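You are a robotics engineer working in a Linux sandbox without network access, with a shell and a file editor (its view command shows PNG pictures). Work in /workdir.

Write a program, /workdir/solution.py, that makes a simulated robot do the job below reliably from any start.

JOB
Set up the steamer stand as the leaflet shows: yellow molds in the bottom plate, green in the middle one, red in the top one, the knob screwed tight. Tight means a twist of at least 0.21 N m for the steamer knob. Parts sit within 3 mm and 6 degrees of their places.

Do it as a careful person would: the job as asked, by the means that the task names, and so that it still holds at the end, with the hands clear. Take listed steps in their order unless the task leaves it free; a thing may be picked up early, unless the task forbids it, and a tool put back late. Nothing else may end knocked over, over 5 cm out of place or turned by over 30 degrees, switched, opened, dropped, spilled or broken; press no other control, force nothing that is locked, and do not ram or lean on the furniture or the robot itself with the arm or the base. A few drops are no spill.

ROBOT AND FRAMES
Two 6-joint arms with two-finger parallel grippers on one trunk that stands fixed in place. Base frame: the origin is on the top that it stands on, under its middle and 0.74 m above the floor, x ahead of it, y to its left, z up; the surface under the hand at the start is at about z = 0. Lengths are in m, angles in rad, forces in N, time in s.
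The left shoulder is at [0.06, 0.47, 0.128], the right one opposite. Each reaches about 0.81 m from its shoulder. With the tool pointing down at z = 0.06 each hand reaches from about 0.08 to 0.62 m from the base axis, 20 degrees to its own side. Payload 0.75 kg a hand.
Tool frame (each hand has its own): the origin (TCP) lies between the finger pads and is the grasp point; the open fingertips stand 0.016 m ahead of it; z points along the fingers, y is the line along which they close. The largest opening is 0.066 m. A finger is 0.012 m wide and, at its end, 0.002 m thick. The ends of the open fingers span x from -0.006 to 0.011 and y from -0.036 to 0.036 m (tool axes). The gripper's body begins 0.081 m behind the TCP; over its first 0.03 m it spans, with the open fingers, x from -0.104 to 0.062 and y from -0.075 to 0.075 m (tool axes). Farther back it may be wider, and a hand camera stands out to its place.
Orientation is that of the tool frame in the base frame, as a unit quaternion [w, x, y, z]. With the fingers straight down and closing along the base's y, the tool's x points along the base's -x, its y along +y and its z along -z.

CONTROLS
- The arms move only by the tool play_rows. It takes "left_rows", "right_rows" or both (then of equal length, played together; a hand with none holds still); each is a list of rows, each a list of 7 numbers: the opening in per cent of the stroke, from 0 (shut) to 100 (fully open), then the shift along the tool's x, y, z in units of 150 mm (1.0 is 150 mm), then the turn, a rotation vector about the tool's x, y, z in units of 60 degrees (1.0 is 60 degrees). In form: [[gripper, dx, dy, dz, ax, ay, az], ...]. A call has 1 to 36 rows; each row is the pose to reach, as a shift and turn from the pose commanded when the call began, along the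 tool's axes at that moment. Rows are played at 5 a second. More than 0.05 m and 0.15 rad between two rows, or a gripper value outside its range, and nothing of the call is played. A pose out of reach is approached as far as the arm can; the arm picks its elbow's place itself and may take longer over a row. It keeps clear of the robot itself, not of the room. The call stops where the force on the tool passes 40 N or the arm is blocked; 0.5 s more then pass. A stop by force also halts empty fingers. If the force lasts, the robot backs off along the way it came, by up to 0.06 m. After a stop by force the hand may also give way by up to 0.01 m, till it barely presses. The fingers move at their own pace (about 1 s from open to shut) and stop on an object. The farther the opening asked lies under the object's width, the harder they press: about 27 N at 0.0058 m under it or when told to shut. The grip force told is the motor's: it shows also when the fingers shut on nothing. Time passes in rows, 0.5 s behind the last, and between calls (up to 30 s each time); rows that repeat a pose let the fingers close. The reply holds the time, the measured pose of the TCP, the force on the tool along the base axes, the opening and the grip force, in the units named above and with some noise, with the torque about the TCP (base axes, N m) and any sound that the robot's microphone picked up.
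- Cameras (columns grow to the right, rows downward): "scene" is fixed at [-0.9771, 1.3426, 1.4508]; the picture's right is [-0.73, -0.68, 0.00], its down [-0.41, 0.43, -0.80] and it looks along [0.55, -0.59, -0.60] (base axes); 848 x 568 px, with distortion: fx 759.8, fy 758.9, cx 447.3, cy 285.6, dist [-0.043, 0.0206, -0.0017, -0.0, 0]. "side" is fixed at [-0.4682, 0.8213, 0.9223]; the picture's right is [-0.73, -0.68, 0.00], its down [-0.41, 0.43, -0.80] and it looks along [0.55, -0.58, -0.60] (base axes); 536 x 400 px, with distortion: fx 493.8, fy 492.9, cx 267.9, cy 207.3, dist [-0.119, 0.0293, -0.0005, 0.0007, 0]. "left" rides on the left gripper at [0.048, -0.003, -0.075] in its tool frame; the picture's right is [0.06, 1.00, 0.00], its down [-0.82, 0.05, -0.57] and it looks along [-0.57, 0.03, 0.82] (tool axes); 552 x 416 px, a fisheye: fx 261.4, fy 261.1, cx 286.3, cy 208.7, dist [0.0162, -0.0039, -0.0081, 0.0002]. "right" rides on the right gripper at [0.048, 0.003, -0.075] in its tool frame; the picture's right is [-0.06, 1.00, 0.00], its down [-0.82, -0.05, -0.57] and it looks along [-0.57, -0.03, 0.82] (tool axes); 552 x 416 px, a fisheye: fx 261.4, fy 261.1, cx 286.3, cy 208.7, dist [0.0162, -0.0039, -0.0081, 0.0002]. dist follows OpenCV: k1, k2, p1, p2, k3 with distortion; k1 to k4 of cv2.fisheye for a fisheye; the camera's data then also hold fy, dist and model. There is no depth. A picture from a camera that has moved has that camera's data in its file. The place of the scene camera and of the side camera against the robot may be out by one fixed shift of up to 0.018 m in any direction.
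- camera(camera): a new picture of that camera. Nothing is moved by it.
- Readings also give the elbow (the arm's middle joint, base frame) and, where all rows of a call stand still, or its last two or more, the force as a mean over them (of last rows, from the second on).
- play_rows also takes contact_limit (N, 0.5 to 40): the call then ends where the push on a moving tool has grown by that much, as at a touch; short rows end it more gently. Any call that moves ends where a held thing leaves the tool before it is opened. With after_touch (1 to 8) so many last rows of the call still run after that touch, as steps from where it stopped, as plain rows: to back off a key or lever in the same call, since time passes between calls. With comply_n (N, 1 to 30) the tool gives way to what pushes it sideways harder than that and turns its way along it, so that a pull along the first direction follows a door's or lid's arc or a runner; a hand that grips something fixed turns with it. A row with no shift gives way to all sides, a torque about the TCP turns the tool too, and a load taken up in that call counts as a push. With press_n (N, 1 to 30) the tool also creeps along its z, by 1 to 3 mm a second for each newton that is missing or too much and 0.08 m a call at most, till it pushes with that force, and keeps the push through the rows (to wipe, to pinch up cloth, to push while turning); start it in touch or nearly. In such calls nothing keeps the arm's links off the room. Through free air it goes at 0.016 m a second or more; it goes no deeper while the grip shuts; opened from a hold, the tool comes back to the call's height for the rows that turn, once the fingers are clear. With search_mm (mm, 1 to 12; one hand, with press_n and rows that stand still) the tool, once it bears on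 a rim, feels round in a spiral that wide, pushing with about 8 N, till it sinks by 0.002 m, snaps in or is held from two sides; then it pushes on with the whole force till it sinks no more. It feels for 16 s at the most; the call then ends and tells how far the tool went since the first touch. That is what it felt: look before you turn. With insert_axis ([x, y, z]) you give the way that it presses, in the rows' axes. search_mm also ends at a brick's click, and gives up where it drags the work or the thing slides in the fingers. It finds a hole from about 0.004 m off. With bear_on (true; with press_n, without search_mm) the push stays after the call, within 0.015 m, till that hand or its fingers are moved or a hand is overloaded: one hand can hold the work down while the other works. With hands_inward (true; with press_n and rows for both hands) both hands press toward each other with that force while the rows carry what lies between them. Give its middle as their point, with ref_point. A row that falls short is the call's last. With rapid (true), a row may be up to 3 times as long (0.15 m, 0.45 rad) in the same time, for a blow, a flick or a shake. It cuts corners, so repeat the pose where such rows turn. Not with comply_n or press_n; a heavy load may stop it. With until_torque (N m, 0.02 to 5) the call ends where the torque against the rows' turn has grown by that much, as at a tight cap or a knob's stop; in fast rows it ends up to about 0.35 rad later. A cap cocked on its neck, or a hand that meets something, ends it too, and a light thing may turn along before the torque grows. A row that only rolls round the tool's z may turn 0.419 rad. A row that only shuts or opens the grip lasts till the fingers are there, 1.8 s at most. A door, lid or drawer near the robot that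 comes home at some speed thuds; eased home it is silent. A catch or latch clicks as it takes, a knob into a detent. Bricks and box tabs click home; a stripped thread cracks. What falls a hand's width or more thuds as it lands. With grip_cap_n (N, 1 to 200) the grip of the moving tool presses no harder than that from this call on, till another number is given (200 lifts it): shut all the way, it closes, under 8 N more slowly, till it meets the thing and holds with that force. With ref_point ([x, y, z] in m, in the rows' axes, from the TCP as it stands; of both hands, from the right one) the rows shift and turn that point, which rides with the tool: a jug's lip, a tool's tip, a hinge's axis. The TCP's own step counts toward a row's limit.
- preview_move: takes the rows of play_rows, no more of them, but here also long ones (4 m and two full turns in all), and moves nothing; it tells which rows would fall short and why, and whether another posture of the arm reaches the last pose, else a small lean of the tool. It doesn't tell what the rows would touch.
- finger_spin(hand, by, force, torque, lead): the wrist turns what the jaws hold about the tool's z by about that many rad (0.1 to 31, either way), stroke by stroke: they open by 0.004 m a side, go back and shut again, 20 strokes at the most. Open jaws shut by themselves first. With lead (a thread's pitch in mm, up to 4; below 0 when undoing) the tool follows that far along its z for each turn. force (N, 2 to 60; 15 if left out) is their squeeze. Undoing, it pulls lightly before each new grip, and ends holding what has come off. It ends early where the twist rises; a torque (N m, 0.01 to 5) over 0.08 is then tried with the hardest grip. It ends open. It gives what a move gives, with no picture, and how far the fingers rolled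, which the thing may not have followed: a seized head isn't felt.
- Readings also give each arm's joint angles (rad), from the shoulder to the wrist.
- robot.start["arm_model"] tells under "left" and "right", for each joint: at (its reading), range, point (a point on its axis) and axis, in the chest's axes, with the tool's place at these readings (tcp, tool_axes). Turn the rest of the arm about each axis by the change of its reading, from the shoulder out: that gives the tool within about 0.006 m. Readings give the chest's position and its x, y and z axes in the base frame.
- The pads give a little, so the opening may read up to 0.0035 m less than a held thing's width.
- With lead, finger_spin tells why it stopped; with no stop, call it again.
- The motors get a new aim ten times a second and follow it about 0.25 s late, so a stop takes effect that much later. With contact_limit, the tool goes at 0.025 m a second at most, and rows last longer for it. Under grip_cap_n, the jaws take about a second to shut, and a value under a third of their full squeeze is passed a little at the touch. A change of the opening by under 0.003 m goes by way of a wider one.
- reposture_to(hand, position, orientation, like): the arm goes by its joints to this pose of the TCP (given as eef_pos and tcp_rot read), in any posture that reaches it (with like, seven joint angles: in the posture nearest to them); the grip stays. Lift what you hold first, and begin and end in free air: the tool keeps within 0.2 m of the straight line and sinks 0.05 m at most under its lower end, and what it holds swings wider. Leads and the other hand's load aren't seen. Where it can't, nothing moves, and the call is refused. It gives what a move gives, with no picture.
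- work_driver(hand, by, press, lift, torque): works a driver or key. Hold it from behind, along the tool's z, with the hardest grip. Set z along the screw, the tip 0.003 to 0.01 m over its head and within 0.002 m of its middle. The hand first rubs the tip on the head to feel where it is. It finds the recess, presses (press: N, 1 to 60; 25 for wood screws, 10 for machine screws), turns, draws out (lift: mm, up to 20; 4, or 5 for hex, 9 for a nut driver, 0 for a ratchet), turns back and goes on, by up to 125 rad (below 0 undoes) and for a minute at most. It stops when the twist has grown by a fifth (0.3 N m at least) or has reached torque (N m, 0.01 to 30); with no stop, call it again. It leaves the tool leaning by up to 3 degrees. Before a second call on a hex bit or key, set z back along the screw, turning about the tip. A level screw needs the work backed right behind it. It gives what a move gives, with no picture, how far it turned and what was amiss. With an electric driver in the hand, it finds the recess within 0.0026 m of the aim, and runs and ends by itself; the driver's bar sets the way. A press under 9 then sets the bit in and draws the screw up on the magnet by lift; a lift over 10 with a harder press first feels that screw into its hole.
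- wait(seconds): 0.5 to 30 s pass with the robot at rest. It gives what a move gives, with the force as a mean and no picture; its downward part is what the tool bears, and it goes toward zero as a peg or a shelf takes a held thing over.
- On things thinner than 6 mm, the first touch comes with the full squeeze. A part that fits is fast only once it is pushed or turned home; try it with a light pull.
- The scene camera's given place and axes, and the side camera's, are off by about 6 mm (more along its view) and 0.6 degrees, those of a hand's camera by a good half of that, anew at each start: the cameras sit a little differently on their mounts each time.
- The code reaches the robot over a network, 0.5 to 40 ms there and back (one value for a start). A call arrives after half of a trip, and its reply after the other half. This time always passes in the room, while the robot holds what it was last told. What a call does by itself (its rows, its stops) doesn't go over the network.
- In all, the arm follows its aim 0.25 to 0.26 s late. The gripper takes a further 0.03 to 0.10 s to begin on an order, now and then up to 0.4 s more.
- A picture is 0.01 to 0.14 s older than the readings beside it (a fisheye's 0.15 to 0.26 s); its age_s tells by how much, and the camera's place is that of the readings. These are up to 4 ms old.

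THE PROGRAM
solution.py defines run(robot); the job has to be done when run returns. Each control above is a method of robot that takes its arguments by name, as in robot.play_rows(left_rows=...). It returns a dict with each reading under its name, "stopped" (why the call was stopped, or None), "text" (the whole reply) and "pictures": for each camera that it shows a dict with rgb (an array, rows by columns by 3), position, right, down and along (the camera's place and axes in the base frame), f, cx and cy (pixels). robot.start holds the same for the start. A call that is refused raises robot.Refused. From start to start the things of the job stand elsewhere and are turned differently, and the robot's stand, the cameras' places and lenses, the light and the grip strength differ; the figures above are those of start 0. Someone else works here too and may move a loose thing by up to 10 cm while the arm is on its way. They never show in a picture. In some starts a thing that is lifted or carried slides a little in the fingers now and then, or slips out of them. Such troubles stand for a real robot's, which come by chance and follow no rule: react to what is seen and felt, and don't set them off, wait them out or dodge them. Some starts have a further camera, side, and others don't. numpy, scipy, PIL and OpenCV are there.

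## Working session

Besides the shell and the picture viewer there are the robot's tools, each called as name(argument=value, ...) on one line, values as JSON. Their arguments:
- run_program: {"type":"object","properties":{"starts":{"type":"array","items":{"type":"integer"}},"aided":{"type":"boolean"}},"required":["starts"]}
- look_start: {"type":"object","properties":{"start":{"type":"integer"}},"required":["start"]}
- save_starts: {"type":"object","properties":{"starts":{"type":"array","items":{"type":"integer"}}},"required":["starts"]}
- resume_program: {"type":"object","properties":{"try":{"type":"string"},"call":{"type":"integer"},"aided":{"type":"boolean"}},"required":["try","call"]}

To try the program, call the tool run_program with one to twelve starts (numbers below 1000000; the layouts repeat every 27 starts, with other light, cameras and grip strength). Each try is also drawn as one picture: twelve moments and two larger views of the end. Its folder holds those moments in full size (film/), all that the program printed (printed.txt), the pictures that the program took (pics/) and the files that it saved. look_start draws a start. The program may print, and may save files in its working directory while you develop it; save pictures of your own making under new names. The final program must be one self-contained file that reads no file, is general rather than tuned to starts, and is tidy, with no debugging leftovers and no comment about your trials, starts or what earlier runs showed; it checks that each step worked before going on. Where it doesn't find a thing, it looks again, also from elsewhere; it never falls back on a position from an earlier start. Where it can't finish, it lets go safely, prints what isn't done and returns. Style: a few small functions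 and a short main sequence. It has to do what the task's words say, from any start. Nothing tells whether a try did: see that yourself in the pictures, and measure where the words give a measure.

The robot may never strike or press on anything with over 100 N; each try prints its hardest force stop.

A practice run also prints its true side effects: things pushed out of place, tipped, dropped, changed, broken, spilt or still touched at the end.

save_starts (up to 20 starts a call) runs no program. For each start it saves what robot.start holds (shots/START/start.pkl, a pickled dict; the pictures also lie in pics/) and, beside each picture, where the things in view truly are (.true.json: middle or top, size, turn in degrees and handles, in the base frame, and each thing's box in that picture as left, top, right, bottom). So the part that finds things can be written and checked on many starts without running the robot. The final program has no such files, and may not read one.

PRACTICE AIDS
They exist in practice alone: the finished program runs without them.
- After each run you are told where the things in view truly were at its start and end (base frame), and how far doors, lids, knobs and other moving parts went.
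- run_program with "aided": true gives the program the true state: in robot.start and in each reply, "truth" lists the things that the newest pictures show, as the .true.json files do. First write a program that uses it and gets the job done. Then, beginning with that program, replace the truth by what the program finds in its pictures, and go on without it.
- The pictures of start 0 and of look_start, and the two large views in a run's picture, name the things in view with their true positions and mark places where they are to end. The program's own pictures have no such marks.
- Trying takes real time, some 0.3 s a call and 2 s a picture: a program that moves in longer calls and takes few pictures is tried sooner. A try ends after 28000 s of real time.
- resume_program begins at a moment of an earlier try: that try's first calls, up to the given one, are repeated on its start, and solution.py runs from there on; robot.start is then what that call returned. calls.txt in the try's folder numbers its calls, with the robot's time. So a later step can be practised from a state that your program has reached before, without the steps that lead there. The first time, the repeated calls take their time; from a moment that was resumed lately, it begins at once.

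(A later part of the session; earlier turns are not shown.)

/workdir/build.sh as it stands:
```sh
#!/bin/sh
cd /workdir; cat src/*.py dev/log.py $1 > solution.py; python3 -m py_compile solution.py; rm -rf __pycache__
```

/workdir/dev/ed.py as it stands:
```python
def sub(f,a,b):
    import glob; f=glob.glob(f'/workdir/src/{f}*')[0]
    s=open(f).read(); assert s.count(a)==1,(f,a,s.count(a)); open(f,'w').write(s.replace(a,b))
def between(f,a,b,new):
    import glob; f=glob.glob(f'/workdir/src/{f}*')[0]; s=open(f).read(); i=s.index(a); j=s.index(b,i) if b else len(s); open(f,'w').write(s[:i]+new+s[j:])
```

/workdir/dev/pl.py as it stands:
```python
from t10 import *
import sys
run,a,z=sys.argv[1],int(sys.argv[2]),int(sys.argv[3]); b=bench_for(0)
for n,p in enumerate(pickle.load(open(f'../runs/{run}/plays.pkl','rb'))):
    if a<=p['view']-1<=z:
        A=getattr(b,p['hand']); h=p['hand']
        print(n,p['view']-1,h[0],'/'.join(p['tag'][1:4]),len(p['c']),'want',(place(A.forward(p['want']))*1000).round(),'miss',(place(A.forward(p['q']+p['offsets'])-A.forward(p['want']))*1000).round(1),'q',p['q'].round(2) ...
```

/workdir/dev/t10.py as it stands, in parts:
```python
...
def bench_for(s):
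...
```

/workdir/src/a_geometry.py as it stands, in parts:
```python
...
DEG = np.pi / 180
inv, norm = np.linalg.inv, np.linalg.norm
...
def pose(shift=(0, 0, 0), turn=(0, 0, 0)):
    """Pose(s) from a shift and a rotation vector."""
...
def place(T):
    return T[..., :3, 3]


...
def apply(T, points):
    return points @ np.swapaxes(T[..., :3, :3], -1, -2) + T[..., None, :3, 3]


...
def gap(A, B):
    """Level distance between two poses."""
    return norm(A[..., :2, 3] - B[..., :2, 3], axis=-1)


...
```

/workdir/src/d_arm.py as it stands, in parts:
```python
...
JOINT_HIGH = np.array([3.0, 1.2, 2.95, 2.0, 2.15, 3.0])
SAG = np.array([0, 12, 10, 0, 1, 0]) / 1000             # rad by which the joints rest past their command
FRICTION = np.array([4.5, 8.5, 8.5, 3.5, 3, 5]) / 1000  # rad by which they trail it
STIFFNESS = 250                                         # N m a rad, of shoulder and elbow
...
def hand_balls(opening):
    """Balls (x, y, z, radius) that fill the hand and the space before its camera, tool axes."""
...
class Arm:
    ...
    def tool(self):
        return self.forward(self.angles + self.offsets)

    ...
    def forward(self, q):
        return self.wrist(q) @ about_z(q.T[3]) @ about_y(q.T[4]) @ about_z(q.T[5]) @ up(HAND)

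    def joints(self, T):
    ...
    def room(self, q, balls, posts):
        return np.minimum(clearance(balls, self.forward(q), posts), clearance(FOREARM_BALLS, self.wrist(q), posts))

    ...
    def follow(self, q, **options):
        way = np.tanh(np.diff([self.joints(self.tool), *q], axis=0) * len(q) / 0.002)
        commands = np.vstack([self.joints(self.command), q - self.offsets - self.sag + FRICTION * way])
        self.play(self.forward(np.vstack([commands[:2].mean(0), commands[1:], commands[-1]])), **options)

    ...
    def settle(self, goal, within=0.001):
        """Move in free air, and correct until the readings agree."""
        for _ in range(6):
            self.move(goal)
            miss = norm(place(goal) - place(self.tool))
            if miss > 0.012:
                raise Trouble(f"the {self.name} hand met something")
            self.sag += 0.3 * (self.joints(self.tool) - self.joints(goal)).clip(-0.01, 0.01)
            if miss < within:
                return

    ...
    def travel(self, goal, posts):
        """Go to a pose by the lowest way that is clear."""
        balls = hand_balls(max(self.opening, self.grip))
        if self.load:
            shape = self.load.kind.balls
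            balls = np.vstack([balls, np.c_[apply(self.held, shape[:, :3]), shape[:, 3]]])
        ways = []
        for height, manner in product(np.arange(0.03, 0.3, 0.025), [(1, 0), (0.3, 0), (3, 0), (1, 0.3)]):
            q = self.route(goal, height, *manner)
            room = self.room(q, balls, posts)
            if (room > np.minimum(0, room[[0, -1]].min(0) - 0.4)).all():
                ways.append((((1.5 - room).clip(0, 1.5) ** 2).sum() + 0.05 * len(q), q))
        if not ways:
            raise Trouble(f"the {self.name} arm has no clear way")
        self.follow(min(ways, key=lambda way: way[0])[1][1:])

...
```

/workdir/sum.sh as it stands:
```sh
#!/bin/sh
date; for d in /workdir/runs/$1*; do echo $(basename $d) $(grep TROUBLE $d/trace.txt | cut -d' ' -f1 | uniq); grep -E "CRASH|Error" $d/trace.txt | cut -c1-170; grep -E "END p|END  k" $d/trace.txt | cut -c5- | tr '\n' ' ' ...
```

```bash
cd /workdir/dev; python3 - <<'E'
from t10 import *
P=pickle.load(open('../runs/021_start2/plays.pkl','rb')); b=bench_for(2); A=b.left
b.stand=pose((.2408,.0516,0),(0,0,-95.9*DEG)); b.plates=1
posts=np.array([(.2408,.0516,.004,.181),(.2408,.0516,.009,.075)])
for n in (66,70,71,72):
    p=P[n]; print(n)
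    for q in list(p['c']+p['offsets']+p['sag'])[:12]+[p['q']+p['offsets']]:
        T=A.forward(q); print((place(T)*1000).round(), 'tip',(apply(inv(T),np.array([[.2408,.0516,.181],[.2408,.0516,.075]]))*1000).round().ravel(), A.room(q[None],hand_balls(.036),posts).round(2))
E
python3 pl.py 021_start2 32 38; grep -n "" ../runs/021_start2/calls.txt | sed -n '96,104p' | cut -c1-200
```

```text
66
[241.  52.  67.] tip [-65.  -0. -94.  -5.   0.  -6.] [[0.43 2.36]]
[241.  51.  66.] tip [-65.   0. -94.  -5.   0.  -7.] [[0.39 2.25]]
[241.  51.  65.] tip [-65.   0. -96.  -5.   1.  -9.] [[0.24 2.12]]
[241.  51.  65.] tip [-65.   0. -96.  -5.   1.  -9.] [[0.24 2.12]]
[240.  51.  68.] tip [-64.   1. -93.  -4.   1.  -6.] [[0.49 2.28]]
70
[215.  97. 238.] tip [-60.  -4.  49. -75.  -7. 154.] [[ 6.94 11.57]]
[217.  96. 233.] tip [-55.  -8.  46. -66. -14. 152.] [[ 6.77 11.39]]
[224.  91. 219.] tip [-42. -15.  35. -46. -26. 141.] [[ 6.17 10.79]]
[232.  86. 206.] tip [-30. -20.  24. -25. -35. 128.] [[ 5.56 10.16]]
[239.  81. 192.] tip [-21. -22.  11.  -6. -39. 114.] [[3.88 9.52]]
[245.  77. 179.] tip [-14. -21.  -2.  11. -39. 100.] [[0.61 8.87]]
[249.  71. 167.] tip [-11. -18. -14.  25. -34.  84.] [[-1.35  8.21]]
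[250.  65. 155.] tip [-13. -13. -25.  33. -26.  70.] [[-2.    7.56]]
[246.  59. 143.] tip [-20.  -7. -33.  34. -14.  57.] [[0.65 6.95]]
[237.  54. 130.] tip [-33.   0. -39.  28.   1.  48.] [[2.2  6.42]]
[239.  55. 103.] tip [-47.  -1. -62.  13.  -2.  25.] [[2.  4.5]]
[239.  55. 103.] tip [-47.  -1. -62.  13.  -2.  25.] [[2.  4.5]]
[239.  54. 110.] tip [-44.  -1. -56.  17.  -1.  30.] [[2.02 5.58]]
71
[239.  56. 100.] tip [-49.  -2. -65.  11.  -3.  23.] [[1.92 3.39]]
[239.  57.  96.] tip [-51.  -3. -67.   9.  -3.  20.] [[1.85 2.34]]
[239.  57.  89.] tip [-55.  -3. -73.   5.  -3.  14.] [[1.85 1.4 ]]
[239.  56.  82.] tip [-59.  -3. -79.   1.  -3.   8.] [[1.55 1.43]]
[239.  56.  75.] tip [-63.  -2. -85.  -3.  -3.   2.] [[1.05 1.47]]
[239.  56.  68.] tip [-67.  -2. -91.  -7.  -3.  -4.] [[0.57 1.51]]
[239.  56.  68.] tip [-67.  -2. -91.  -7.  -3.  -4.] [[0.57 1.51]]
[239.  50.  86.] tip [-56.   1. -77.   6.   2.   9.] [[1.79 1.66]]
72
[240.  51.  90.] tip [-54.  -0. -74.   8.   1.  12.] [[1.83 2.23]]
[240.  48. 112.] tip [-40.   2. -56.  23.   5.  28.] [[1.63 5.46]]
[240.  48. 131.] tip [-29.   2. -41.  35.   5.  44.] [[1.66 6.32]]
[239.  61. 130.] tip [-34.  -6. -39.  25.  -8.  50.] [[1.74 6.49]]
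[234.  78. 122.] tip [-47. -15. -43.   4. -22.  50.] [[2.02 6.47]]
[230.  97. 117.] tip [-58. -24. -48. -16. -36.  48.] [[2.88 6.52]]
[227. 116. 115.] tip [-66. -35. -55. -34. -53.  45.] [[3.14 6.64]]
[229. 135. 118.] tip [-68. -52. -60. -45. -72.  41.] [[3.31 6.88]]
[236. 151. 126.] tip [-63. -72. -62. -47. -92.  41.] [[3.61 7.28]]
[246. 164. 135.] tip [ -53.  -93.  -59.  -42. -112.   45.] [[4.07 7.8 ]]
[258. 176. 146.] tip [ -40. -113.  -53.  -34. -131.   51.] [[4.69 8.41]]
[270. 188. 156.] tip [ -27. -131.  -45.  -22. -148.   60.] [[5.42 9.09]]
[364. 300. 247.] tip [ 123. -248.   67.  124. -248.  173.] [[13.43 16.46]]
77 32 l follow/travel/go 13 want [242.  24. 109.] miss [0.6 0.4 1.3] q [-1.35  0.2   1.84  0.61  0.66 -1.05] F [0.5, -0.8, 3.4] 0.036  
78 32 l follow/move/settle 7 want [242.  24.  74.] miss [ 0.7 -2.8 13.3] q [-1.35  0.24  1.88  0.7   0.59 -1.17] F [-3.3, 6.0, 14.2] 0.0354  
79 32 l follow/travel/go 23 want [364. 300. 245.] miss [0.6 0.4 1.1] q [-0.52 -0.04  1.56  0.01  1.59 -0.48] F [-0.1, -1.1, -3.4] 0.036  
80 33 l follow/travel/go 10 want [214. 320. 245.] miss [-1.8  0.1  2.9] q [-0.79 -0.49  1.97  0.02  1.62 -0.76] F [2.6, -3.5, 2.5] 0.036  
81 34 r follow/travel/go 10 want [ 364. -300.  245.] miss [ 0.8 -0.1 -1.1] q [ 0.54 -0.05  1.58 -0.05  1.57  0.46] F [-5.8, -2.2, -3.8] 0.066  
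82 35 r follow/travel/go 10 want [ 214. -320.  245.] miss [-0.9 -1.6  3.1] q [ 0.81 -0.49  1.98 -0.06  1.61  0.73] F [3.7, 2.1, 3.1] 0.066  
83 36 l follow/travel/go 24 want [285.  64. 244.] miss [-1.1  0.   2.1] q [-1.15  0.43  0.9   0.18  1.83  1.29] F [-4.2, 9.3, -5.2] 0.066  
84 37 l follow/travel/go 24 want [245.  -2. 109.] miss [-1.3 -0.6 -2.2] q [-1.33  0.26  1.76  0.53  0.63 -0.87] F [2.7, -7.3, -1.7] 0.036  
85 37 l follow/move/settle 7 want [245.  -2.  74.] miss [0.  1.2 1.5] q [-1.33  0.31  1.81  0.61  0.55 -0.97] F [-0.4, -0.9, 3.3] 0.036  
86 37 l follow/move/settle 3 want [245.  -2.  74.] miss [-0.4 -1.2  2.1] q [-1.33  0.31  1.8   0.6   0.54 -0.96] F [-1.6, 4.0, 0.9] 0.036  
87 37 l follow/move/settle 3 want [245.  -2.  74.] miss [ 0.2 -0.3  1. ] q [-1.33  0.31  1.8   0.61  0.54 -0.96] F [0.9, -0.8, 2.6] 0.036  
88 37 l follow/move/settle 3 want [245.  -2.  74.] miss [-0.7  0.3  0. ] q [-1.33  0.31  1.8   0.59  0.54 -0.96] F [-1.1, 2.5, 1.3] 0.036  
89 37 l grasp/line_up/add_plate 2 want [245.  -2.  74.] miss [-1.3  0.1  0.1] q [-1.33  0.31  1.8   0.6   0.55 -0.96] F [-1.0, 1.7, 0.9] 0.0168  
90 38 l follow/move/line_up 5 want [245.  -2.  74.] miss [-0.8 -0.5  0.1] q [-1.26  0.28  1.86  0.34  0.39 -0.46] F [-0.1, -4.3, 1.7] 0.0168  
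91 38 l let_go/line_up/add_plate 2 want [245.  -2.  74.] miss [ 0.2  1.5 -1.6] q [-1.26  0.28  1.87  0.33  0.38 -0.45] F [0.2, -4.5, -1.8] 0.0288  
92 38 l follow/move/let_go 7 want [245.  -0. 107.] miss [ 0.6 -0.  -1.9] q [-1.26  0.22  1.82  0.27  0.49 -0.39] F [0.6, -0.7, -4.1] 0.0288  
93 38 l follow/travel/go 11 want [222.  85. 245.] miss [-0.5 -0.7 -0.5] q [-1.18  0.08  1.43 -0.01  1.44  0.17] F [-0.6, -1.2, -3.0] 0.0658  
96:96 213.0 s play_rows
97:97 214.3 s play_rows
98:98 215.4 s play_rows
99:99 217.3 s play_rows
100:100 220.4 s play_rows
101:101 220.4 s camera
102:102 225.6 s play_rows
103:103 227.5 s play_rows
104:104 232.6 s play_rows
```

```bash
cd /workdir/dev; python3 - <<'E'
from t10 import *
b=bench_for(2)
for d in sorted(glob.glob('../runs/02[1]*')+glob.glob('../runs/018*')):
    P=pickle.load(open(d+'/plays.pkl','rb')); o=[]
    for h in ('left','right'):
        A=getattr(b,h); R=[p for p in P if p['hand']==h and p['tag'][2]=='travel' and len(p['c'])<36]
        q=np.array([p['q'] for p in R]); c=np.array([p['c'][-1] for p in R]); way=np.sign(np.array([p['c'][-1]-p['c'][-3] for p in R]))
        r=gap(A.forward(q),pose(A.shoulder)); e=(q-c+FRICTION*way)*1000
        X=np.c_[np.ones(len(r)),(r-.45)*10]; k=np.linalg.lstsq(X,e[:,1:3],rcond=None)[0]
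        dz=np.array([place(A.forward(p['q']+p['offsets'])-A.forward(p['want']))[2] for p in R])*1000
        o+=[k.T.ravel().round(1),(e[:,1:3]-X@k).std(0).round(1),np.percentile(dz,(0,100)).round()]
    print(d[8:],*o)
E
```

```text
018_start0 [15.8  3.7 10.4  1.2] [3.6 2.9] [-4.  3.] [16.5  4.5  9.4  0.2] [4.8 4.7] [-7.  5.]
018_start14 [16.8  4.7 10.6  0. ] [5.  5.3] [-7.  3.] [14.2  4.2 11.9  0.8] [4.  5.5] [-6.  5.]
018_start2 [18.4  5.6  7.5 -1. ] [4.3 5.3] [-5.  4.] [16.2  5.3 10.8 -0.2] [3.7 4.7] [-4.  5.]
018_start3 [18.6  5.6 10.6  0.6] [4.2 3.7] [-14.   3.] [17.2  5.4  8.7 -0.5] [3.7 4.6] [-7.  5.]
018_start31 [16.5  4.4 11.4  2. ] [4.2 4.8] [-10.   4.] [17.   5.2 10.   0.3] [4.5 5.5] [-12.   6.]
018_start37 [16.2  4.7 11.3  0.9] [4.5 5.3] [-13.   4.] [16.2  4.4  8.9 -0.1] [4.3 4.8] [-5.  4.]
018_start5 [15.9  5.4 12.2 -0.1] [4.3 4.2] [-11.   3.] [16.9  5.7  9.4 -0.6] [5.1 6.4] [-9.  6.]
018_start7 [17.4  6.7 11.6 -0. ] [5.6 4.7] [-14.   5.] [17.5  5.1  9.2 -0.4] [4.  4.6] [-11.   6.]
021_start0 [16.4  5.1 11.6  1.1] [2.8 2.7] [-3.  4.] [17.9  6.2  9.3 -0.7] [4.9 5.4] [-7. 10.]
021_start12 [16.4  5.9 13.4  0.7] [6.7 9.2] [-12.   5.] [14.1  4.  13.9  2.7] [5.  6.2] [-12.   8.]
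021_start15 [17.5  6.3 12.2  0.8] [3.2 4. ] [-10.   3.] [12.7  3.2 11.   0.1] [15.1  9. ] [-11. 103.]
021_start2 [15.9  4.8 10.8  0.4] [3.5 4. ] [-3.  4.] [16.2  4.4  9.4  0.6] [4.2 3.8] [-16.   4.]
021_start24 [14.9  4.6 15.6  4. ] [4.  5.3] [-12.   4.] [16.3  4.1  8.3 -0.2] [4.6 5.8] [-6.  4.]
021_start28 [15.9  4.4 10.8  0.3] [3.2 3.7] [-8.  3.] [14.3  3.8  9.9 -0.2] [3.4 3.4] [-3.  3.]
021_start37 [19.1  6.5  8.8  0.4] [5.6 4.2] [-15.   4.] [16.6  5.7  8.1 -0.8] [7.5 8.6] [-8.  7.]
021_start8 [17.9  5.7 10.3  1.1] [5.2 4.2] [-17.   5.] [17.1  5.8  9.8 -1.1] [10.4 18. ] [-15.   5.]
```

```bash
cd /workdir/dev; python3 - <<'E'
from ed import *
sub('d_',"SAG = np.array([0, 12, 10, 0, 1, 0]) / 1000             # rad by which the joints rest past their command\n","""SAG = np.array([0, -5, 10, 0, 1, 0]) / 1000             # rad by which the joints rest past their command,
DROOP = np.array([0, 45, 0, 0, 0, 0]) / 1000            # and more for each metre of reach
""")
sub('d_',"        commands = np.vstack([self.joints(self.command), q - self.offsets - self.sag + FRICTION * way])","""        sag = self.sag + np.outer(gap(self.forward(q), pose(self.shoulder)), DROOP)
        commands = np.vstack([self.joints(self.command), q - self.offsets - sag + FRICTION * way])""")
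sub('d_',"hand_balls(max(self.opening, self.grip))","np.vstack([hand_balls(self.opening), hand_balls(self.grip or self.opening)])")
sub('d_',"""            miss = norm(place(goal) - place(self.tool))
            if miss > 0.012:""","""            miss = norm(place(goal) - place(self.tool))
            if miss > (0.012 if self.tool[2, 3] > goal[2, 3] else 0.02):""")
E
cd ..; ./build.sh; cd dev; python3 t20.py 14
```

```text
52 [[ 0.9   0.    7.    0.03  0.05]
 [ 0.9   0.   11.1   0.04  0.08]
 [ 1.71  0.   23.    0.11  0.13]
 [ 5.16  0.15 37.9   0.11  0.16]
 [ 5.51  9.99 41.    0.11  0.16]]
```

run_program(starts=[0,2,37,8,15,24,28,12], aided=true)

```text
start 0: the program ran to its end; ended at 734 s after 352 calls; force stops 0; side effects: none; picture: runs/022_start0/film.png
truly, at the start (base frame, m): steamer foot middle [0.223, 0.068, 0.091], turned 30.0 degrees; steamer plate middle [0.217, 0.468, 0.033], turned -179.0 degrees; batter mold middle [0.245, -0.101, 0.024], turned -95.0 degrees; batter mold middle [0.302, -0.241, 0.024], turned -95.0 degrees; batter mold middle [0.378, -0.18, 0.024], turned -95.0 degrees; steamer plate middle [0.201, 0.259, 0.033], turned 29.0 degrees; batter mold middle [0.239, -0.167, 0.024], turned -95.0 degrees; batter mold middle [0.315, -0.107, 0.024], turned -95.0 degrees; batter mold middle [0.372, -0.247, 0.024], turned -95.0 degrees; steamer plate middle [0.399, 0.347, 0.033], turned -32.0 degrees; batter mold middle [0.233, -0.234, 0.024], turned -95.0 degrees; batter mold middle [0.309, -0.174, 0.024], turned -95.0 degrees; batter mold middle [0.404, -0.101, 0.024], turned -109.0 degrees; steamer knob middle [0.296, -0.311, 0.028], turned -95.0 degrees; steamer mold board middle [0.305, -0.207, 0.005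], turned -95.0 degrees; steamer stand leaflet middle [0.586, -0.038, 0.133], turned -87.0 degrees
truly, at the end (base frame, m): steamer foot middle [0.223, 0.068, 0.091], turned 30.0 degrees; steamer plate middle [0.217, 0.468, 0.033], turned -179.0 degrees; batter mold middle [0.195, 0.095, 0.033], turned 151.0 degrees; batter mold middle [0.214, 0.03, 0.033], turned -11.0 degrees; batter mold middle [0.261, 0.079, 0.033], turned 81.0 degrees; steamer plate middle [0.223, 0.069, 0.053], turned 106.0 degrees; batter mold middle [0.262, 0.081, 0.078], turned -87.0 degrees; batter mold middle [0.194, 0.096, 0.078], turned -57.0 degrees; batter mold middle [0.215, 0.03, 0.078], turned -99.0 degrees; steamer plate middle [0.223, 0.069, 0.098], turned -133.0 degrees; batter mold middle [0.233, -0.234, 0.024], turned -95.0 degrees; batter mold middle [0.309, -0.174, 0.024], turned -95.0 degrees; batter mold middle [0.404, -0.101, 0.024], turned -109.0 degrees; steamer knob middle [0.296, -0.311, 0.028], turned -95.0 degrees; steamer plate board middle [0.333, 0.349, 0.005], turned -92.0 degrees; shipping label middle [0.245, 0.67, 0.075], turned -90.0 degrees
Trouble: row 1 steps farther than a row can; nothing moved
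Trouble: row 1 steps farther than a row can; nothing moved
Trouble: row 1 steps farther than a row can; nothing moved
Trouble: row 1 steps farther than a row can; nothing moved
Trouble: row 1 steps farther than a row can; nothing moved
Trouble: row 1 steps farther than a row can; nothing moved
Not done: plate 3, red molds, knob
Trouble: row 1 steps farther than a row can; nothing moved
Trouble: row 1 steps farther than a row can; nothing moved
Trouble: row 1 steps farther than a row can; nothing moved
Trouble: row 1 steps farther than a row can; nothing moved
Trouble: row 1 steps farther than a row can; nothing moved
Trouble: row 1 steps farther than a row can; nothing moved

start 2: the program ran to its end; ended at 1267 s after 611 calls; force stops 0; side effects: none; picture: runs/022_start2/film.png
truly, at the start (base frame, m): steamer foot middle [0.241, 0.049, 0.091], turned 8.0 degrees; steamer plate middle [0.276, 0.394, 0.033], turned -90.0 degrees; batter mold middle [0.179, -0.148, 0.014], turned -100.0 degrees; batter mold middle [0.343, -0.297, 0.024], turned -87.0 degrees; batter mold middle [0.41, -0.226, 0.024], turned -87.0 degrees; steamer plate middle [0.186, 0.225, 0.03], turned 101.0 degrees; batter mold middle [0.27, -0.234, 0.024], turned -87.0 degrees; batter mold middle [0.336, -0.163, 0.024], turned -87.0 degrees; batter mold middle [0.413, -0.293, 0.024], turned -87.0 degrees; steamer plate middle [0.406, 0.32, 0.033], turned -30.0 degrees; batter mold middle [0.273, -0.301, 0.024], turned -87.0 degrees; batter mold middle [0.34, -0.23, 0.024], turned -87.0 degrees; batter mold middle [0.406, -0.159, 0.024], turned -87.0 degrees; steamer knob middle [0.347, -0.368, 0.028], turned -87.0 degrees; steamer mold board middle [0.342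, -0.263, 0.005], turned -87.0 degrees; steamer stand leaflet middle [0.595, -0.06, 0.133], turned -87.0 degrees
truly, at the end (base frame, m): steamer foot middle [0.241, 0.048, 0.091], turned 8.0 degrees; steamer plate middle [0.242, 0.048, 0.142], turned -21.0 degrees; batter mold middle [0.216, 0.079, 0.033], turned 148.0 degrees; batter mold middle [0.226, 0.011, 0.032], turned -155.0 degrees; batter mold middle [0.279, 0.054, 0.032], turned -11.0 degrees; steamer plate middle [0.241, 0.048, 0.052], turned -142.0 degrees; batter mold middle [0.217, 0.08, 0.077], turned -62.0 degrees; batter mold middle [0.28, 0.054, 0.077], turned 52.0 degrees; batter mold middle [0.226, 0.013, 0.077], turned 33.0 degrees; steamer plate middle [0.242, 0.049, 0.097], turned -142.0 degrees; batter mold middle [0.227, 0.011, 0.122], turned 39.0 degrees; batter mold middle [0.281, 0.055, 0.122], turned 40.0 degrees; batter mold middle [0.217, 0.079, 0.122], turned -160.0 degrees; steamer knob middle [0.241, 0.048, 0.182], turned 13.0 degrees; steamer plate board middle [0.34, 0.32, 0.005], turned -90.0 degrees; steamer mold board middle [0.342, -0.263, 0.005], turned -87.0 degrees

start 37: the program ran to its end; ended at 1287 s after 600 calls; force stops 0; side effects: none; picture: runs/022_start37/film.png
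truly, at the start (base frame, m): steamer foot middle [0.349, -0.004, 0.091], turned -153.0 degrees; steamer plate middle [0.211, 0.444, 0.033], turned 93.0 degrees; batter mold middle [0.27, -0.141, 0.024], turned -96.0 degrees; batter mold middle [0.326, -0.282, 0.024], turned -96.0 degrees; batter mold middle [0.44, -0.223, 0.024], turned -41.0 degrees; steamer plate middle [0.301, 0.216, 0.032], turned -4.0 degrees; batter mold middle [0.263, -0.208, 0.024], turned -96.0 degrees; batter mold middle [0.34, -0.149, 0.024], turned -96.0 degrees; batter mold middle [0.395, -0.289, 0.024], turned -96.0 degrees; steamer plate middle [0.475, 0.396, 0.033], turned 83.0 degrees; batter mold middle [0.256, -0.275, 0.024], turned -96.0 degrees; batter mold middle [0.333, -0.215, 0.024], turned -96.0 degrees; batter mold middle [0.467, -0.152, 0.018], turned 98.0 degrees; steamer knob middle [0.337, -0.346, 0.028], turned 38.0 degrees; steamer mold board middle [0.329, -0.248, 0.005], turned -96.0 degrees; steamer stand leaflet middle [0.612, 0.043, 0.133], turned -92.0 degrees
truly, at the end (base frame, m): steamer foot middle [0.273, 0.043, 0.091], turned -149.0 degrees; steamer plate middle [0.211, 0.444, 0.033], turned 93.0 degrees; batter mold middle [0.249, 0.073, 0.033], turned 90.0 degrees; batter mold middle [0.259, 0.007, 0.033], turned 33.0 degrees; batter mold middle [0.314, 0.049, 0.033], turned 101.0 degrees; steamer plate middle [0.273, 0.043, 0.053], turned 99.0 degrees; batter mold middle [0.312, 0.046, 0.078], turned 55.0 degrees; batter mold middle [0.249, 0.075, 0.078], turned -103.0 degrees; batter mold middle [0.256, 0.006, 0.078], turned 8.0 degrees; steamer plate middle [0.272, 0.043, 0.098], turned 95.0 degrees; batter mold middle [0.256, -0.275,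 0.024], turned -96.0 degrees; batter mold middle [0.333, -0.215, 0.024], turned -96.0 degrees; batter mold middle [0.467, -0.152, 0.018], turned 98.0 degrees; steamer knob middle [0.337, -0.347, 0.028], turned 38.0 degrees; shipping label middle [0.245, 0.62, 0.075], turned -90.0 degrees; steamer plate board middle [0.348, 0.369, 0.005], turned -87.0 degrees
Trouble: the yellow mold does not sit in its hole
Trouble: the yellow mold does not sit in its hole
Trouble: the yellow mold does not sit in its hole
Trouble: the green mold does not sit in its hole
Trouble: the green mold does not sit in its hole
Trouble: row 1 steps farther than a row can; nothing moved
Trouble: row 1 steps farther than a row can; nothing moved
Trouble: row 1 steps farther than a row can; nothing moved
Trouble: row 1 steps farther than a row can; nothing moved
Trouble: row 1 steps farther than a row can; nothing moved
Trouble: row 1 steps farther than a row can; nothing moved
Not done: plate 3, red molds, knob
Trouble: row 1 steps farther than a row can; nothing moved
Trouble: row 1 steps farther than a row can; nothing moved
Trouble: row 1 steps farther than a row can; nothing moved
Trouble: row 1 steps farther than a row can; nothing moved
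Trouble: row 1 steps farther than a row can; nothing moved
Trouble: row 1 steps farther than a row can; nothing moved

start 8: the program ran to its end; ended at 1572 s after 734 calls; force stops 0; side effects: none; picture: runs/022_start8/film.png
truly, at the start (base frame, m): steamer foot middle [0.391, 0.038, 0.091], turned 162.0 degrees; steamer plate middle [0.278, 0.373, 0.033], turned -98.0 degrees; batter mold middle [0.248, -0.199, 0.024], turned -80.0 degrees; batter mold middle [0.329, -0.323, 0.024], turned 172.0 degrees; batter mold middle [0.397, -0.242, 0.024], turned -80.0 degrees; steamer plate middle [0.182, 0.151, 0.031], turned -121.0 degrees; batter mold middle [0.259, -0.266, 0.024], turned -80.0 degrees; batter mold middle [0.317, -0.188, 0.024], turned -80.0 degrees; batter mold middle [0.408, -0.308, 0.024], turned -80.0 degrees; steamer plate middle [0.396, 0.281, 0.033], turned -38.0 degrees; batter mold middle [0.27, -0.332, 0.024], turned -80.0 degrees; batter mold middle [0.328, -0.254, 0.024], turned -80.0 degrees; batter mold middle [0.386, -0.176, 0.024], turned -80.0 degrees; steamer knob middle [0.351, -0.39, 0.028], turned -80.0 degrees; steamer mold board middle [0.333, -0.286, 0.005], turned -80.0 degrees; steamer plate board middle [0.33, 0.291, 0.005], turned -98.0 degrees
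truly, at the end (base frame, m): steamer foot middle [0.285, 0.045, 0.091], turned 160.0 degrees; steamer plate middle [0.286, 0.046, 0.143], turned -25.0 degrees; batter mold middle [0.263, 0.078, 0.033], turned -65.0 degrees; batter mold middle [0.27, 0.008, 0.033], turned 180.0 degrees; batter mold middle [0.326, 0.05, 0.033], turned 66.0 degrees; steamer plate middle [0.286, 0.045, 0.053], turned -24.0 degrees; batter mold middle [0.325, 0.05, 0.078], turned 94.0 degrees; batter mold middle [0.261, 0.078, 0.078], turned -54.0 degrees; batter mold middle [0.27, 0.01, 0.078], turned -94.0 degrees; steamer plate middle [0.286, 0.046, 0.098], turned -144.0 degrees; batter mold middle [0.326, 0.05, 0.123], turned -76.0 degrees; batter mold middle [0.27, 0.01, 0.123], turned -116.0 degrees; batter mold middle [0.263, 0.079, 0.123], turned -66.0 degrees; steamer knob middle [0.285, 0.045, 0.184], turned 152.0 degrees; steamer plate board middle [0.33, 0.291, 0.005], turned -98.0 degrees; steamer mold board middle [0.333, -0.286, 0.005], turned -80.0 degrees
Trouble: the fingers missed the knob
Trouble: the knob is not on the rod
Trouble: the knob is not on the rod
Trouble: the knob is not on the rod
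Trouble: the knob is not on the rod
Trouble: the knob is not on the rod
Not done: knob

start 15: the program ran to its end; ended at 1054 s after 362 calls; force stops 0; side effects: none; picture: runs/022_start15/film.png
truly, at the start (base frame, m): steamer foot middle [0.158, 0.048, 0.091], turned 43.0 degrees; steamer plate middle [0.276, 0.394, 0.033], turned -90.0 degrees; batter mold middle [0.172, -0.148, 0.014], turned 83.0 degrees; batter mold middle [0.339, -0.279, 0.024], turned -88.0 degrees; batter mold middle [0.468, -0.207, 0.018], turned 148.0 degrees; steamer plate middle [0.276, 0.246, 0.033], turned -90.0 degrees; batter mold middle [0.267, -0.214, 0.024], turned -88.0 degrees; batter mold middle [0.288, -0.15, 0.024], turned 159.0 degrees; batter mold middle [0.409, -0.277, 0.024], turned -88.0 degrees; steamer plate middle [0.406, 0.32, 0.033], turned -30.0 degrees; batter mold middle [0.269, -0.281, 0.024], turned -88.0 degrees; batter mold middle [0.337, -0.212, 0.024], turned -88.0 degrees; batter mold middle [0.405, -0.143, 0.024], turned -88.0 degrees; steamer knob middle [0.341, -0.35, 0.028], turned -88.0 degrees; steamer mold board middle [0.338, -0.245, 0.005], turned -88.0 degrees; steamer plate board middle [0.34, 0.32, 0.005], turned -90.0 degrees
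truly, at the end (base frame, m): steamer foot middle [0.228, 0.048, 0.091], turned 55.0 degrees; steamer plate middle [0.276, 0.394, 0.033], turned -90.0 degrees; batter mold middle [0.202, 0.078, 0.033], turned -36.0 degrees; batter mold middle [0.268, 0.054, 0.033], turned 68.0 degrees; batter mold middle [0.468, -0.207, 0.018], turned 148.0 degrees; steamer plate middle [0.228, 0.048, 0.053], turned -20.0 degrees; batter mold middle [0.267, -0.214, 0.024], turned -88.0 degrees; batter mold middle [0.288, -0.15, 0.024], turned 159.0 degrees; batter mold middle [0.409, -0.277, 0.024], turned -88.0 degrees; steamer plate middle [0.406, 0.32, 0.033], turned -30.0 degrees; batter mold middle [0.269, -0.281, 0.024], turned -88.0 degrees; batter mold middle [0.337, -0.212, 0.024], turned -88.0 degrees; batter mold middle [0.405, -0.143, 0.024], turned -88.0 degrees; steamer knob middle [0.341, -0.35, 0.028], turned -88.0 degrees; steamer plate board middle [0.34, 0.32, 0.005], turned -90.0 degrees; steamer mold board middle [0.338, -0.245, 0.005], turned -88.0 degrees
Trouble: no yellow mold is to be seen
Trouble: no yellow mold is to be seen
Trouble: no yellow mold is to be seen
Trouble: no yellow mold is to be seen
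Trouble: no yellow mold is to be seen
Trouble: no yellow mold is to be seen
Not done: yellow molds, plate 2, green molds, plate 3, red molds, knob

start 24: the program ran to its end; ended at 1374 s after 650 calls; force stops 0; side effects: none; picture: runs/022_start24/film.png
truly, at the start (base frame, m): steamer foot middle [0.193, 0.055, 0.091], turned 158.0 degrees; steamer plate middle [0.276, 0.394, 0.033], turned -90.0 degrees; batter mold middle [0.217, -0.131, 0.018], turned 12.0 degrees; batter mold middle [0.332, -0.299, 0.024], turned -97.0 degrees; batter mold middle [0.409, -0.24, 0.024], turned -97.0 degrees; steamer plate middle [0.276, 0.246, 0.033], turned -90.0 degrees; batter mold middle [0.27, -0.224, 0.024], turned -97.0 degrees; batter mold middle [0.348, -0.165, 0.024], turned -97.0 degrees; batter mold middle [0.401, -0.307, 0.024], turned -97.0 degrees; steamer plate middle [0.406, 0.32, 0.033], turned -30.0 degrees; batter mold middle [0.262, -0.29, 0.024], turned -97.0 degrees; batter mold middle [0.34, -0.232, 0.024], turned -97.0 degrees; batter mold middle [0.417, -0.174, 0.024], turned -97.0 degrees; steamer knob middle [0.324, -0.369, 0.028], turned -97.0 degrees; steamer mold board middle [0.336, -0.265, 0.005], turned -97.0 degrees; steamer plate board middle [0.34, 0.32, 0.005], turned -90.0 degrees
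truly, at the end (base frame, m): steamer foot middle [0.231, 0.054, 0.091], turned 157.0 degrees; steamer plate middle [0.232, 0.053, 0.142], turned -17.0 degrees; batter mold middle [0.22, 0.015, 0.032], turned -130.0 degrees; batter mold middle [0.271, 0.063, 0.032], turned 67.0 degrees; batter mold middle [0.204, 0.084, 0.033], turned -151.0 degrees; steamer plate middle [0.232, 0.054, 0.052], turned -17.0 degrees; batter mold middle [0.22, 0.016, 0.077], turned -30.0 degrees; batter mold middle [0.203, 0.082, 0.077], turned -71.0 degrees; batter mold middle [0.27, 0.063, 0.077], turned 66.0 degrees; steamer plate middle [0.231, 0.053, 0.097], turned -136.0 degrees; batter mold middle [0.22, 0.014, 0.122], turned -1.0 degrees; batter mold middle [0.27, 0.062, 0.122], turned -74.0 degrees; batter mold middle [0.204, 0.082, 0.122], turned -60.0 degrees; steamer knob middle [0.231, 0.054, 0.182], turned -175.0 degrees; steamer plate board middle [0.34, 0.32, 0.005], turned -90.0 degrees; steamer mold board middle [0.336, -0.265, 0.005], turned -97.0 degrees
Trouble: there is no sure way to grip the yellow mold

start 28: the program ran to its end; ended at 1290 s after 609 calls; force stops 0; side effects: none; picture: runs/022_start28/film.png
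truly, at the start (base frame, m): steamer foot middle [0.206, 0.064, 0.091], turned -96.0 degrees; steamer plate middle [0.226, 0.444, 0.033], turned -90.0 degrees; batter mold middle [0.221, -0.062, 0.024], turned -101.0 degrees; batter mold middle [0.264, -0.207, 0.024], turned -101.0 degrees; batter mold middle [0.346, -0.154, 0.024], turned -101.0 degrees; steamer plate middle [0.226, 0.296, 0.033], turned -90.0 degrees; batter mold middle [0.208, -0.128, 0.024], turned -101.0 degrees; batter mold middle [0.29, -0.075, 0.024], turned -101.0 degrees; batter mold middle [0.333, -0.22, 0.024], turned -101.0 degrees; steamer plate middle [0.356, 0.37, 0.033], turned -30.0 degrees; batter mold middle [0.195, -0.193, 0.024], turned -101.0 degrees; batter mold middle [0.277, -0.141, 0.024], turned -101.0 degrees; batter mold middle [0.409, -0.096, 0.019], turned 108.0 degrees; steamer knob middle [0.25, -0.276, 0.028], turned -101.0 degrees; steamer mold board middle [0.271, -0.173, 0.005], turned -101.0 degrees; steamer stand leaflet middle [0.556, 0.072, 0.133], turned -90.0 degrees
truly, at the end (base frame, m): steamer foot middle [0.234, 0.061, 0.091], turned -102.0 degrees; steamer plate middle [0.234, 0.061, 0.142], turned -25.0 degrees; batter mold middle [0.21, 0.093, 0.032], turned 152.0 degrees; batter mold middle [0.217, 0.025, 0.032], turned 3.0 degrees; batter mold middle [0.274, 0.064, 0.033], turned -106.0 degrees; steamer plate middle [0.234, 0.061, 0.052], turned -24.0 degrees; batter mold middle [0.274, 0.065, 0.077], turned -118.0 degrees; batter mold middle [0.21, 0.094, 0.077], turned 146.0 degrees; batter mold middle [0.217, 0.023, 0.077], turned -46.0 degrees; steamer plate middle [0.234, 0.061, 0.097], turned -144.0 degrees; batter mold middle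 [0.274, 0.064, 0.122], turned -148.0 degrees; batter mold middle [0.21, 0.093, 0.122], turned 145.0 degrees; batter mold middle [0.217, 0.025, 0.122], turned -133.0 degrees; steamer knob middle [0.234, 0.061, 0.182], turned 179.0 degrees; steamer plate board middle [0.29, 0.37, 0.005], turned -90.0 degrees; steamer mold board middle [0.271, -0.173, 0.005], turned -101.0 degrees

start 12: the program ran to its end; ended at 1384 s after 648 calls; force stops 0; side effects: none; picture: runs/022_start12/film.png
truly, at the start (base frame, m): steamer foot middle [0.407, -0.057, 0.091], turned -32.0 degrees; steamer plate middle [0.245, 0.402, 0.033], turned 15.0 degrees; batter mold middle [0.253, -0.23, 0.024], turned -84.0 degrees; batter mold middle [0.337, -0.356, 0.024], turned -84.0 degrees; batter mold middle [0.399, -0.281, 0.024], turned -84.0 degrees; steamer plate middle [0.193, 0.198, 0.031], turned -21.0 degrees; batter mold middle [0.26, -0.296, 0.024], turned -84.0 degrees; batter mold middle [0.322, -0.222, 0.024], turned -84.0 degrees; batter mold middle [0.425, -0.343, 0.024], turned -92.0 degrees; steamer plate middle [0.469, 0.319, 0.033], turned -89.0 degrees; batter mold middle [0.267, -0.363, 0.024], turned -84.0 degrees; batter mold middle [0.33, -0.289, 0.024], turned -84.0 degrees; batter mold middle [0.392, -0.215, 0.024], turned -84.0 degrees; steamer knob middle [0.344, -0.426, 0.028], turned -84.0 degrees; steamer mold board middle [0.333, -0.322, 0.005], turned -84.0 degrees; steamer stand leaflet middle [0.609, -0.044, 0.133], turned -89.0 degrees
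truly, at the end (base frame, m): steamer foot middle [0.282, 0.049, 0.091], turned -50.0 degrees; steamer plate middle [0.282, 0.048, 0.142], turned 84.0 degrees; batter mold middle [0.266, 0.085, 0.032], turned -79.0 degrees; batter mold middle [0.259, 0.015, 0.032], turned -139.0 degrees; batter mold middle [0.323, 0.044, 0.033], turned 60.0 degrees; steamer plate middle [0.282, 0.048, 0.052], turned 84.0 degrees; batter mold middle [0.257, 0.016, 0.077], turned 16.0 degrees; batter mold middle [0.265, 0.085, 0.077], turned 162.0 degrees; batter mold middle [0.321, 0.043, 0.077], turned 71.0 degrees; steamer plate middle [0.281, 0.048, 0.097], turned -36.0 degrees; batter mold middle [0.258, 0.015, 0.122], turned 41.0 degrees; batter mold middle [0.322, 0.043, 0.122], turned 61.0 degrees; batter mold middle [0.264, 0.085, 0.122], turned -170.0 degrees; steamer knob middle [0.282, 0.049, 0.182], turned 0.0 degrees; steamer plate board middle [0.34, 0.302, 0.005], turned -90.0 degrees; steamer mold board middle [0.333, -0.322, 0.005], turned -84.0 degrees
```

```bash
cd /workdir; ./sum.sh 022; for s in 0 37; do grep -B6 -m1 "row 1" runs/022_start$s/trace.txt | cut -c1-140; done
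```

```text
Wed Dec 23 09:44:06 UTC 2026
022_start0 87
plate r400 z33 t0 y61; r1 z53 t0 y106; r1 z98 t0 y107;  knob r386 z28 t0 y265; END  mold r302 z24 t0; r257 z24 t0; r248 z24 t0;;
 line 5 -0 -3 -1 -0
022_start12
plate r1 z52 t0 y84; r1 z97 t0 y84; r1 z142 t0 y84;  knob r0 z182 t0 y0; ;
 line 0 0 -0 0 0 -1
140 torques 0.0675 [0.18 0.2 0.28 0.29 0.36 0.34 0.4 0.4 ] [1.8, -3.6, 11.3] 0.031
022_start15 54 71 88 105 122 139
plate r349 z33 t0 y30; r325 z33 t0 y90; r0 z53 t0 y100;  knob r414 z28 t0 y272; END  mold r350 z18 t59; r265 z24 t0; r207 z24 t0; r372 z24 t0; r332 z24 t0; r282 z24 t0; r260 z24 t0;;
 line 0
022_start2
plate r0 z52 t0 y98; r1 z97 t0 y98; r1 z142 t0 y99;  knob r0 z182 t0 y13; ;
 line -13 -0 2 -6 0 0 -1 -1
131 torques 0.085 [0.24 0.3 0.27 0.39 0.4 0.44] [-2.0, 3.5, 11.8] 0.0316
022_start24 50
plate r1 z52 t0 y103; r1 z97 t0 y104; r1 z142 t0 y103;  knob r0 z182 t0 y185; ;
 line -0 -2 -0 -0 3 1 0
150 torques 0.075 [0.28 0.36 0.39 0.44] [-1.6, 2.5, 12.8] 0.031
022_start28
plate r0 z52 t0 y96; r0 z97 t0 y96; r0 z142 t0 y95;  knob r0 z182 t0 y179; ;
 line 0 1 -1 0 1 0
137 torques 0.0475 [0.27 0.25 0.28 0.39 0.31 0.44] [-1.4, 1.0, 13.5] 0.031
022_start37 39 50 69 105 118 150
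plate r406 z33 t0 y93; r0 z53 t0 y99; r1 z98 t0 y95;  knob r395 z28 t0 y38; END  mold r275 z18 t23; r318 z24 t0; r265 z24 t0;;
 line 1 8 4 2 0 12 1
022_start8 118 133 141 149 157 165
plate r1 z53 t0 y96; r1 z98 t0 y96; r1 z143 t0 y95;  knob r0 z184 t0 y152; ;
 line -1 -0 0 -0 -0 -3 0
83 shares [0.95 0.99 0.99]
84 stand 2 [221.8  71.1  -0.2] t[ 0.1 -0.1] h-103.0 [2, 1, 0] 0.56
84 line -0.2068
85 stand 2 [221.4  71.9  -0.4] t[ 0.2 -0. ] h-102.7 [2, 1, 0] 0.62
85 plan plate 0 0.86 0.98
87 again plate [213.3 468.9  12.2] t[ 0.5 -0.4] h-29.0 0.87
87 TROUBLE row 1 steps farther than a row can; nothing moved
146 stand 2 [278.9  40.   -2.7] t[0.2 0.1] h-132.0 [2, 1, 0] 0.54
147 stand 2 [280.4  42.1  -2.8] t[ 0.1 -0.1] h-115.1 [2, 1, 0] 0.54
147 line 0.5944
148 stand 2 [279.   40.7  -2.2] t[ 0.2 -0. ] h-115.0 [2, 1, 0] 0.55
148 plan plate 8 0.84 0.97
150 again plate [218.2 442.9  12.4] t[ 0.3 -0.4] h2.9 0.9
150 TROUBLE row 1 steps farther than a row can; nothing moved
```

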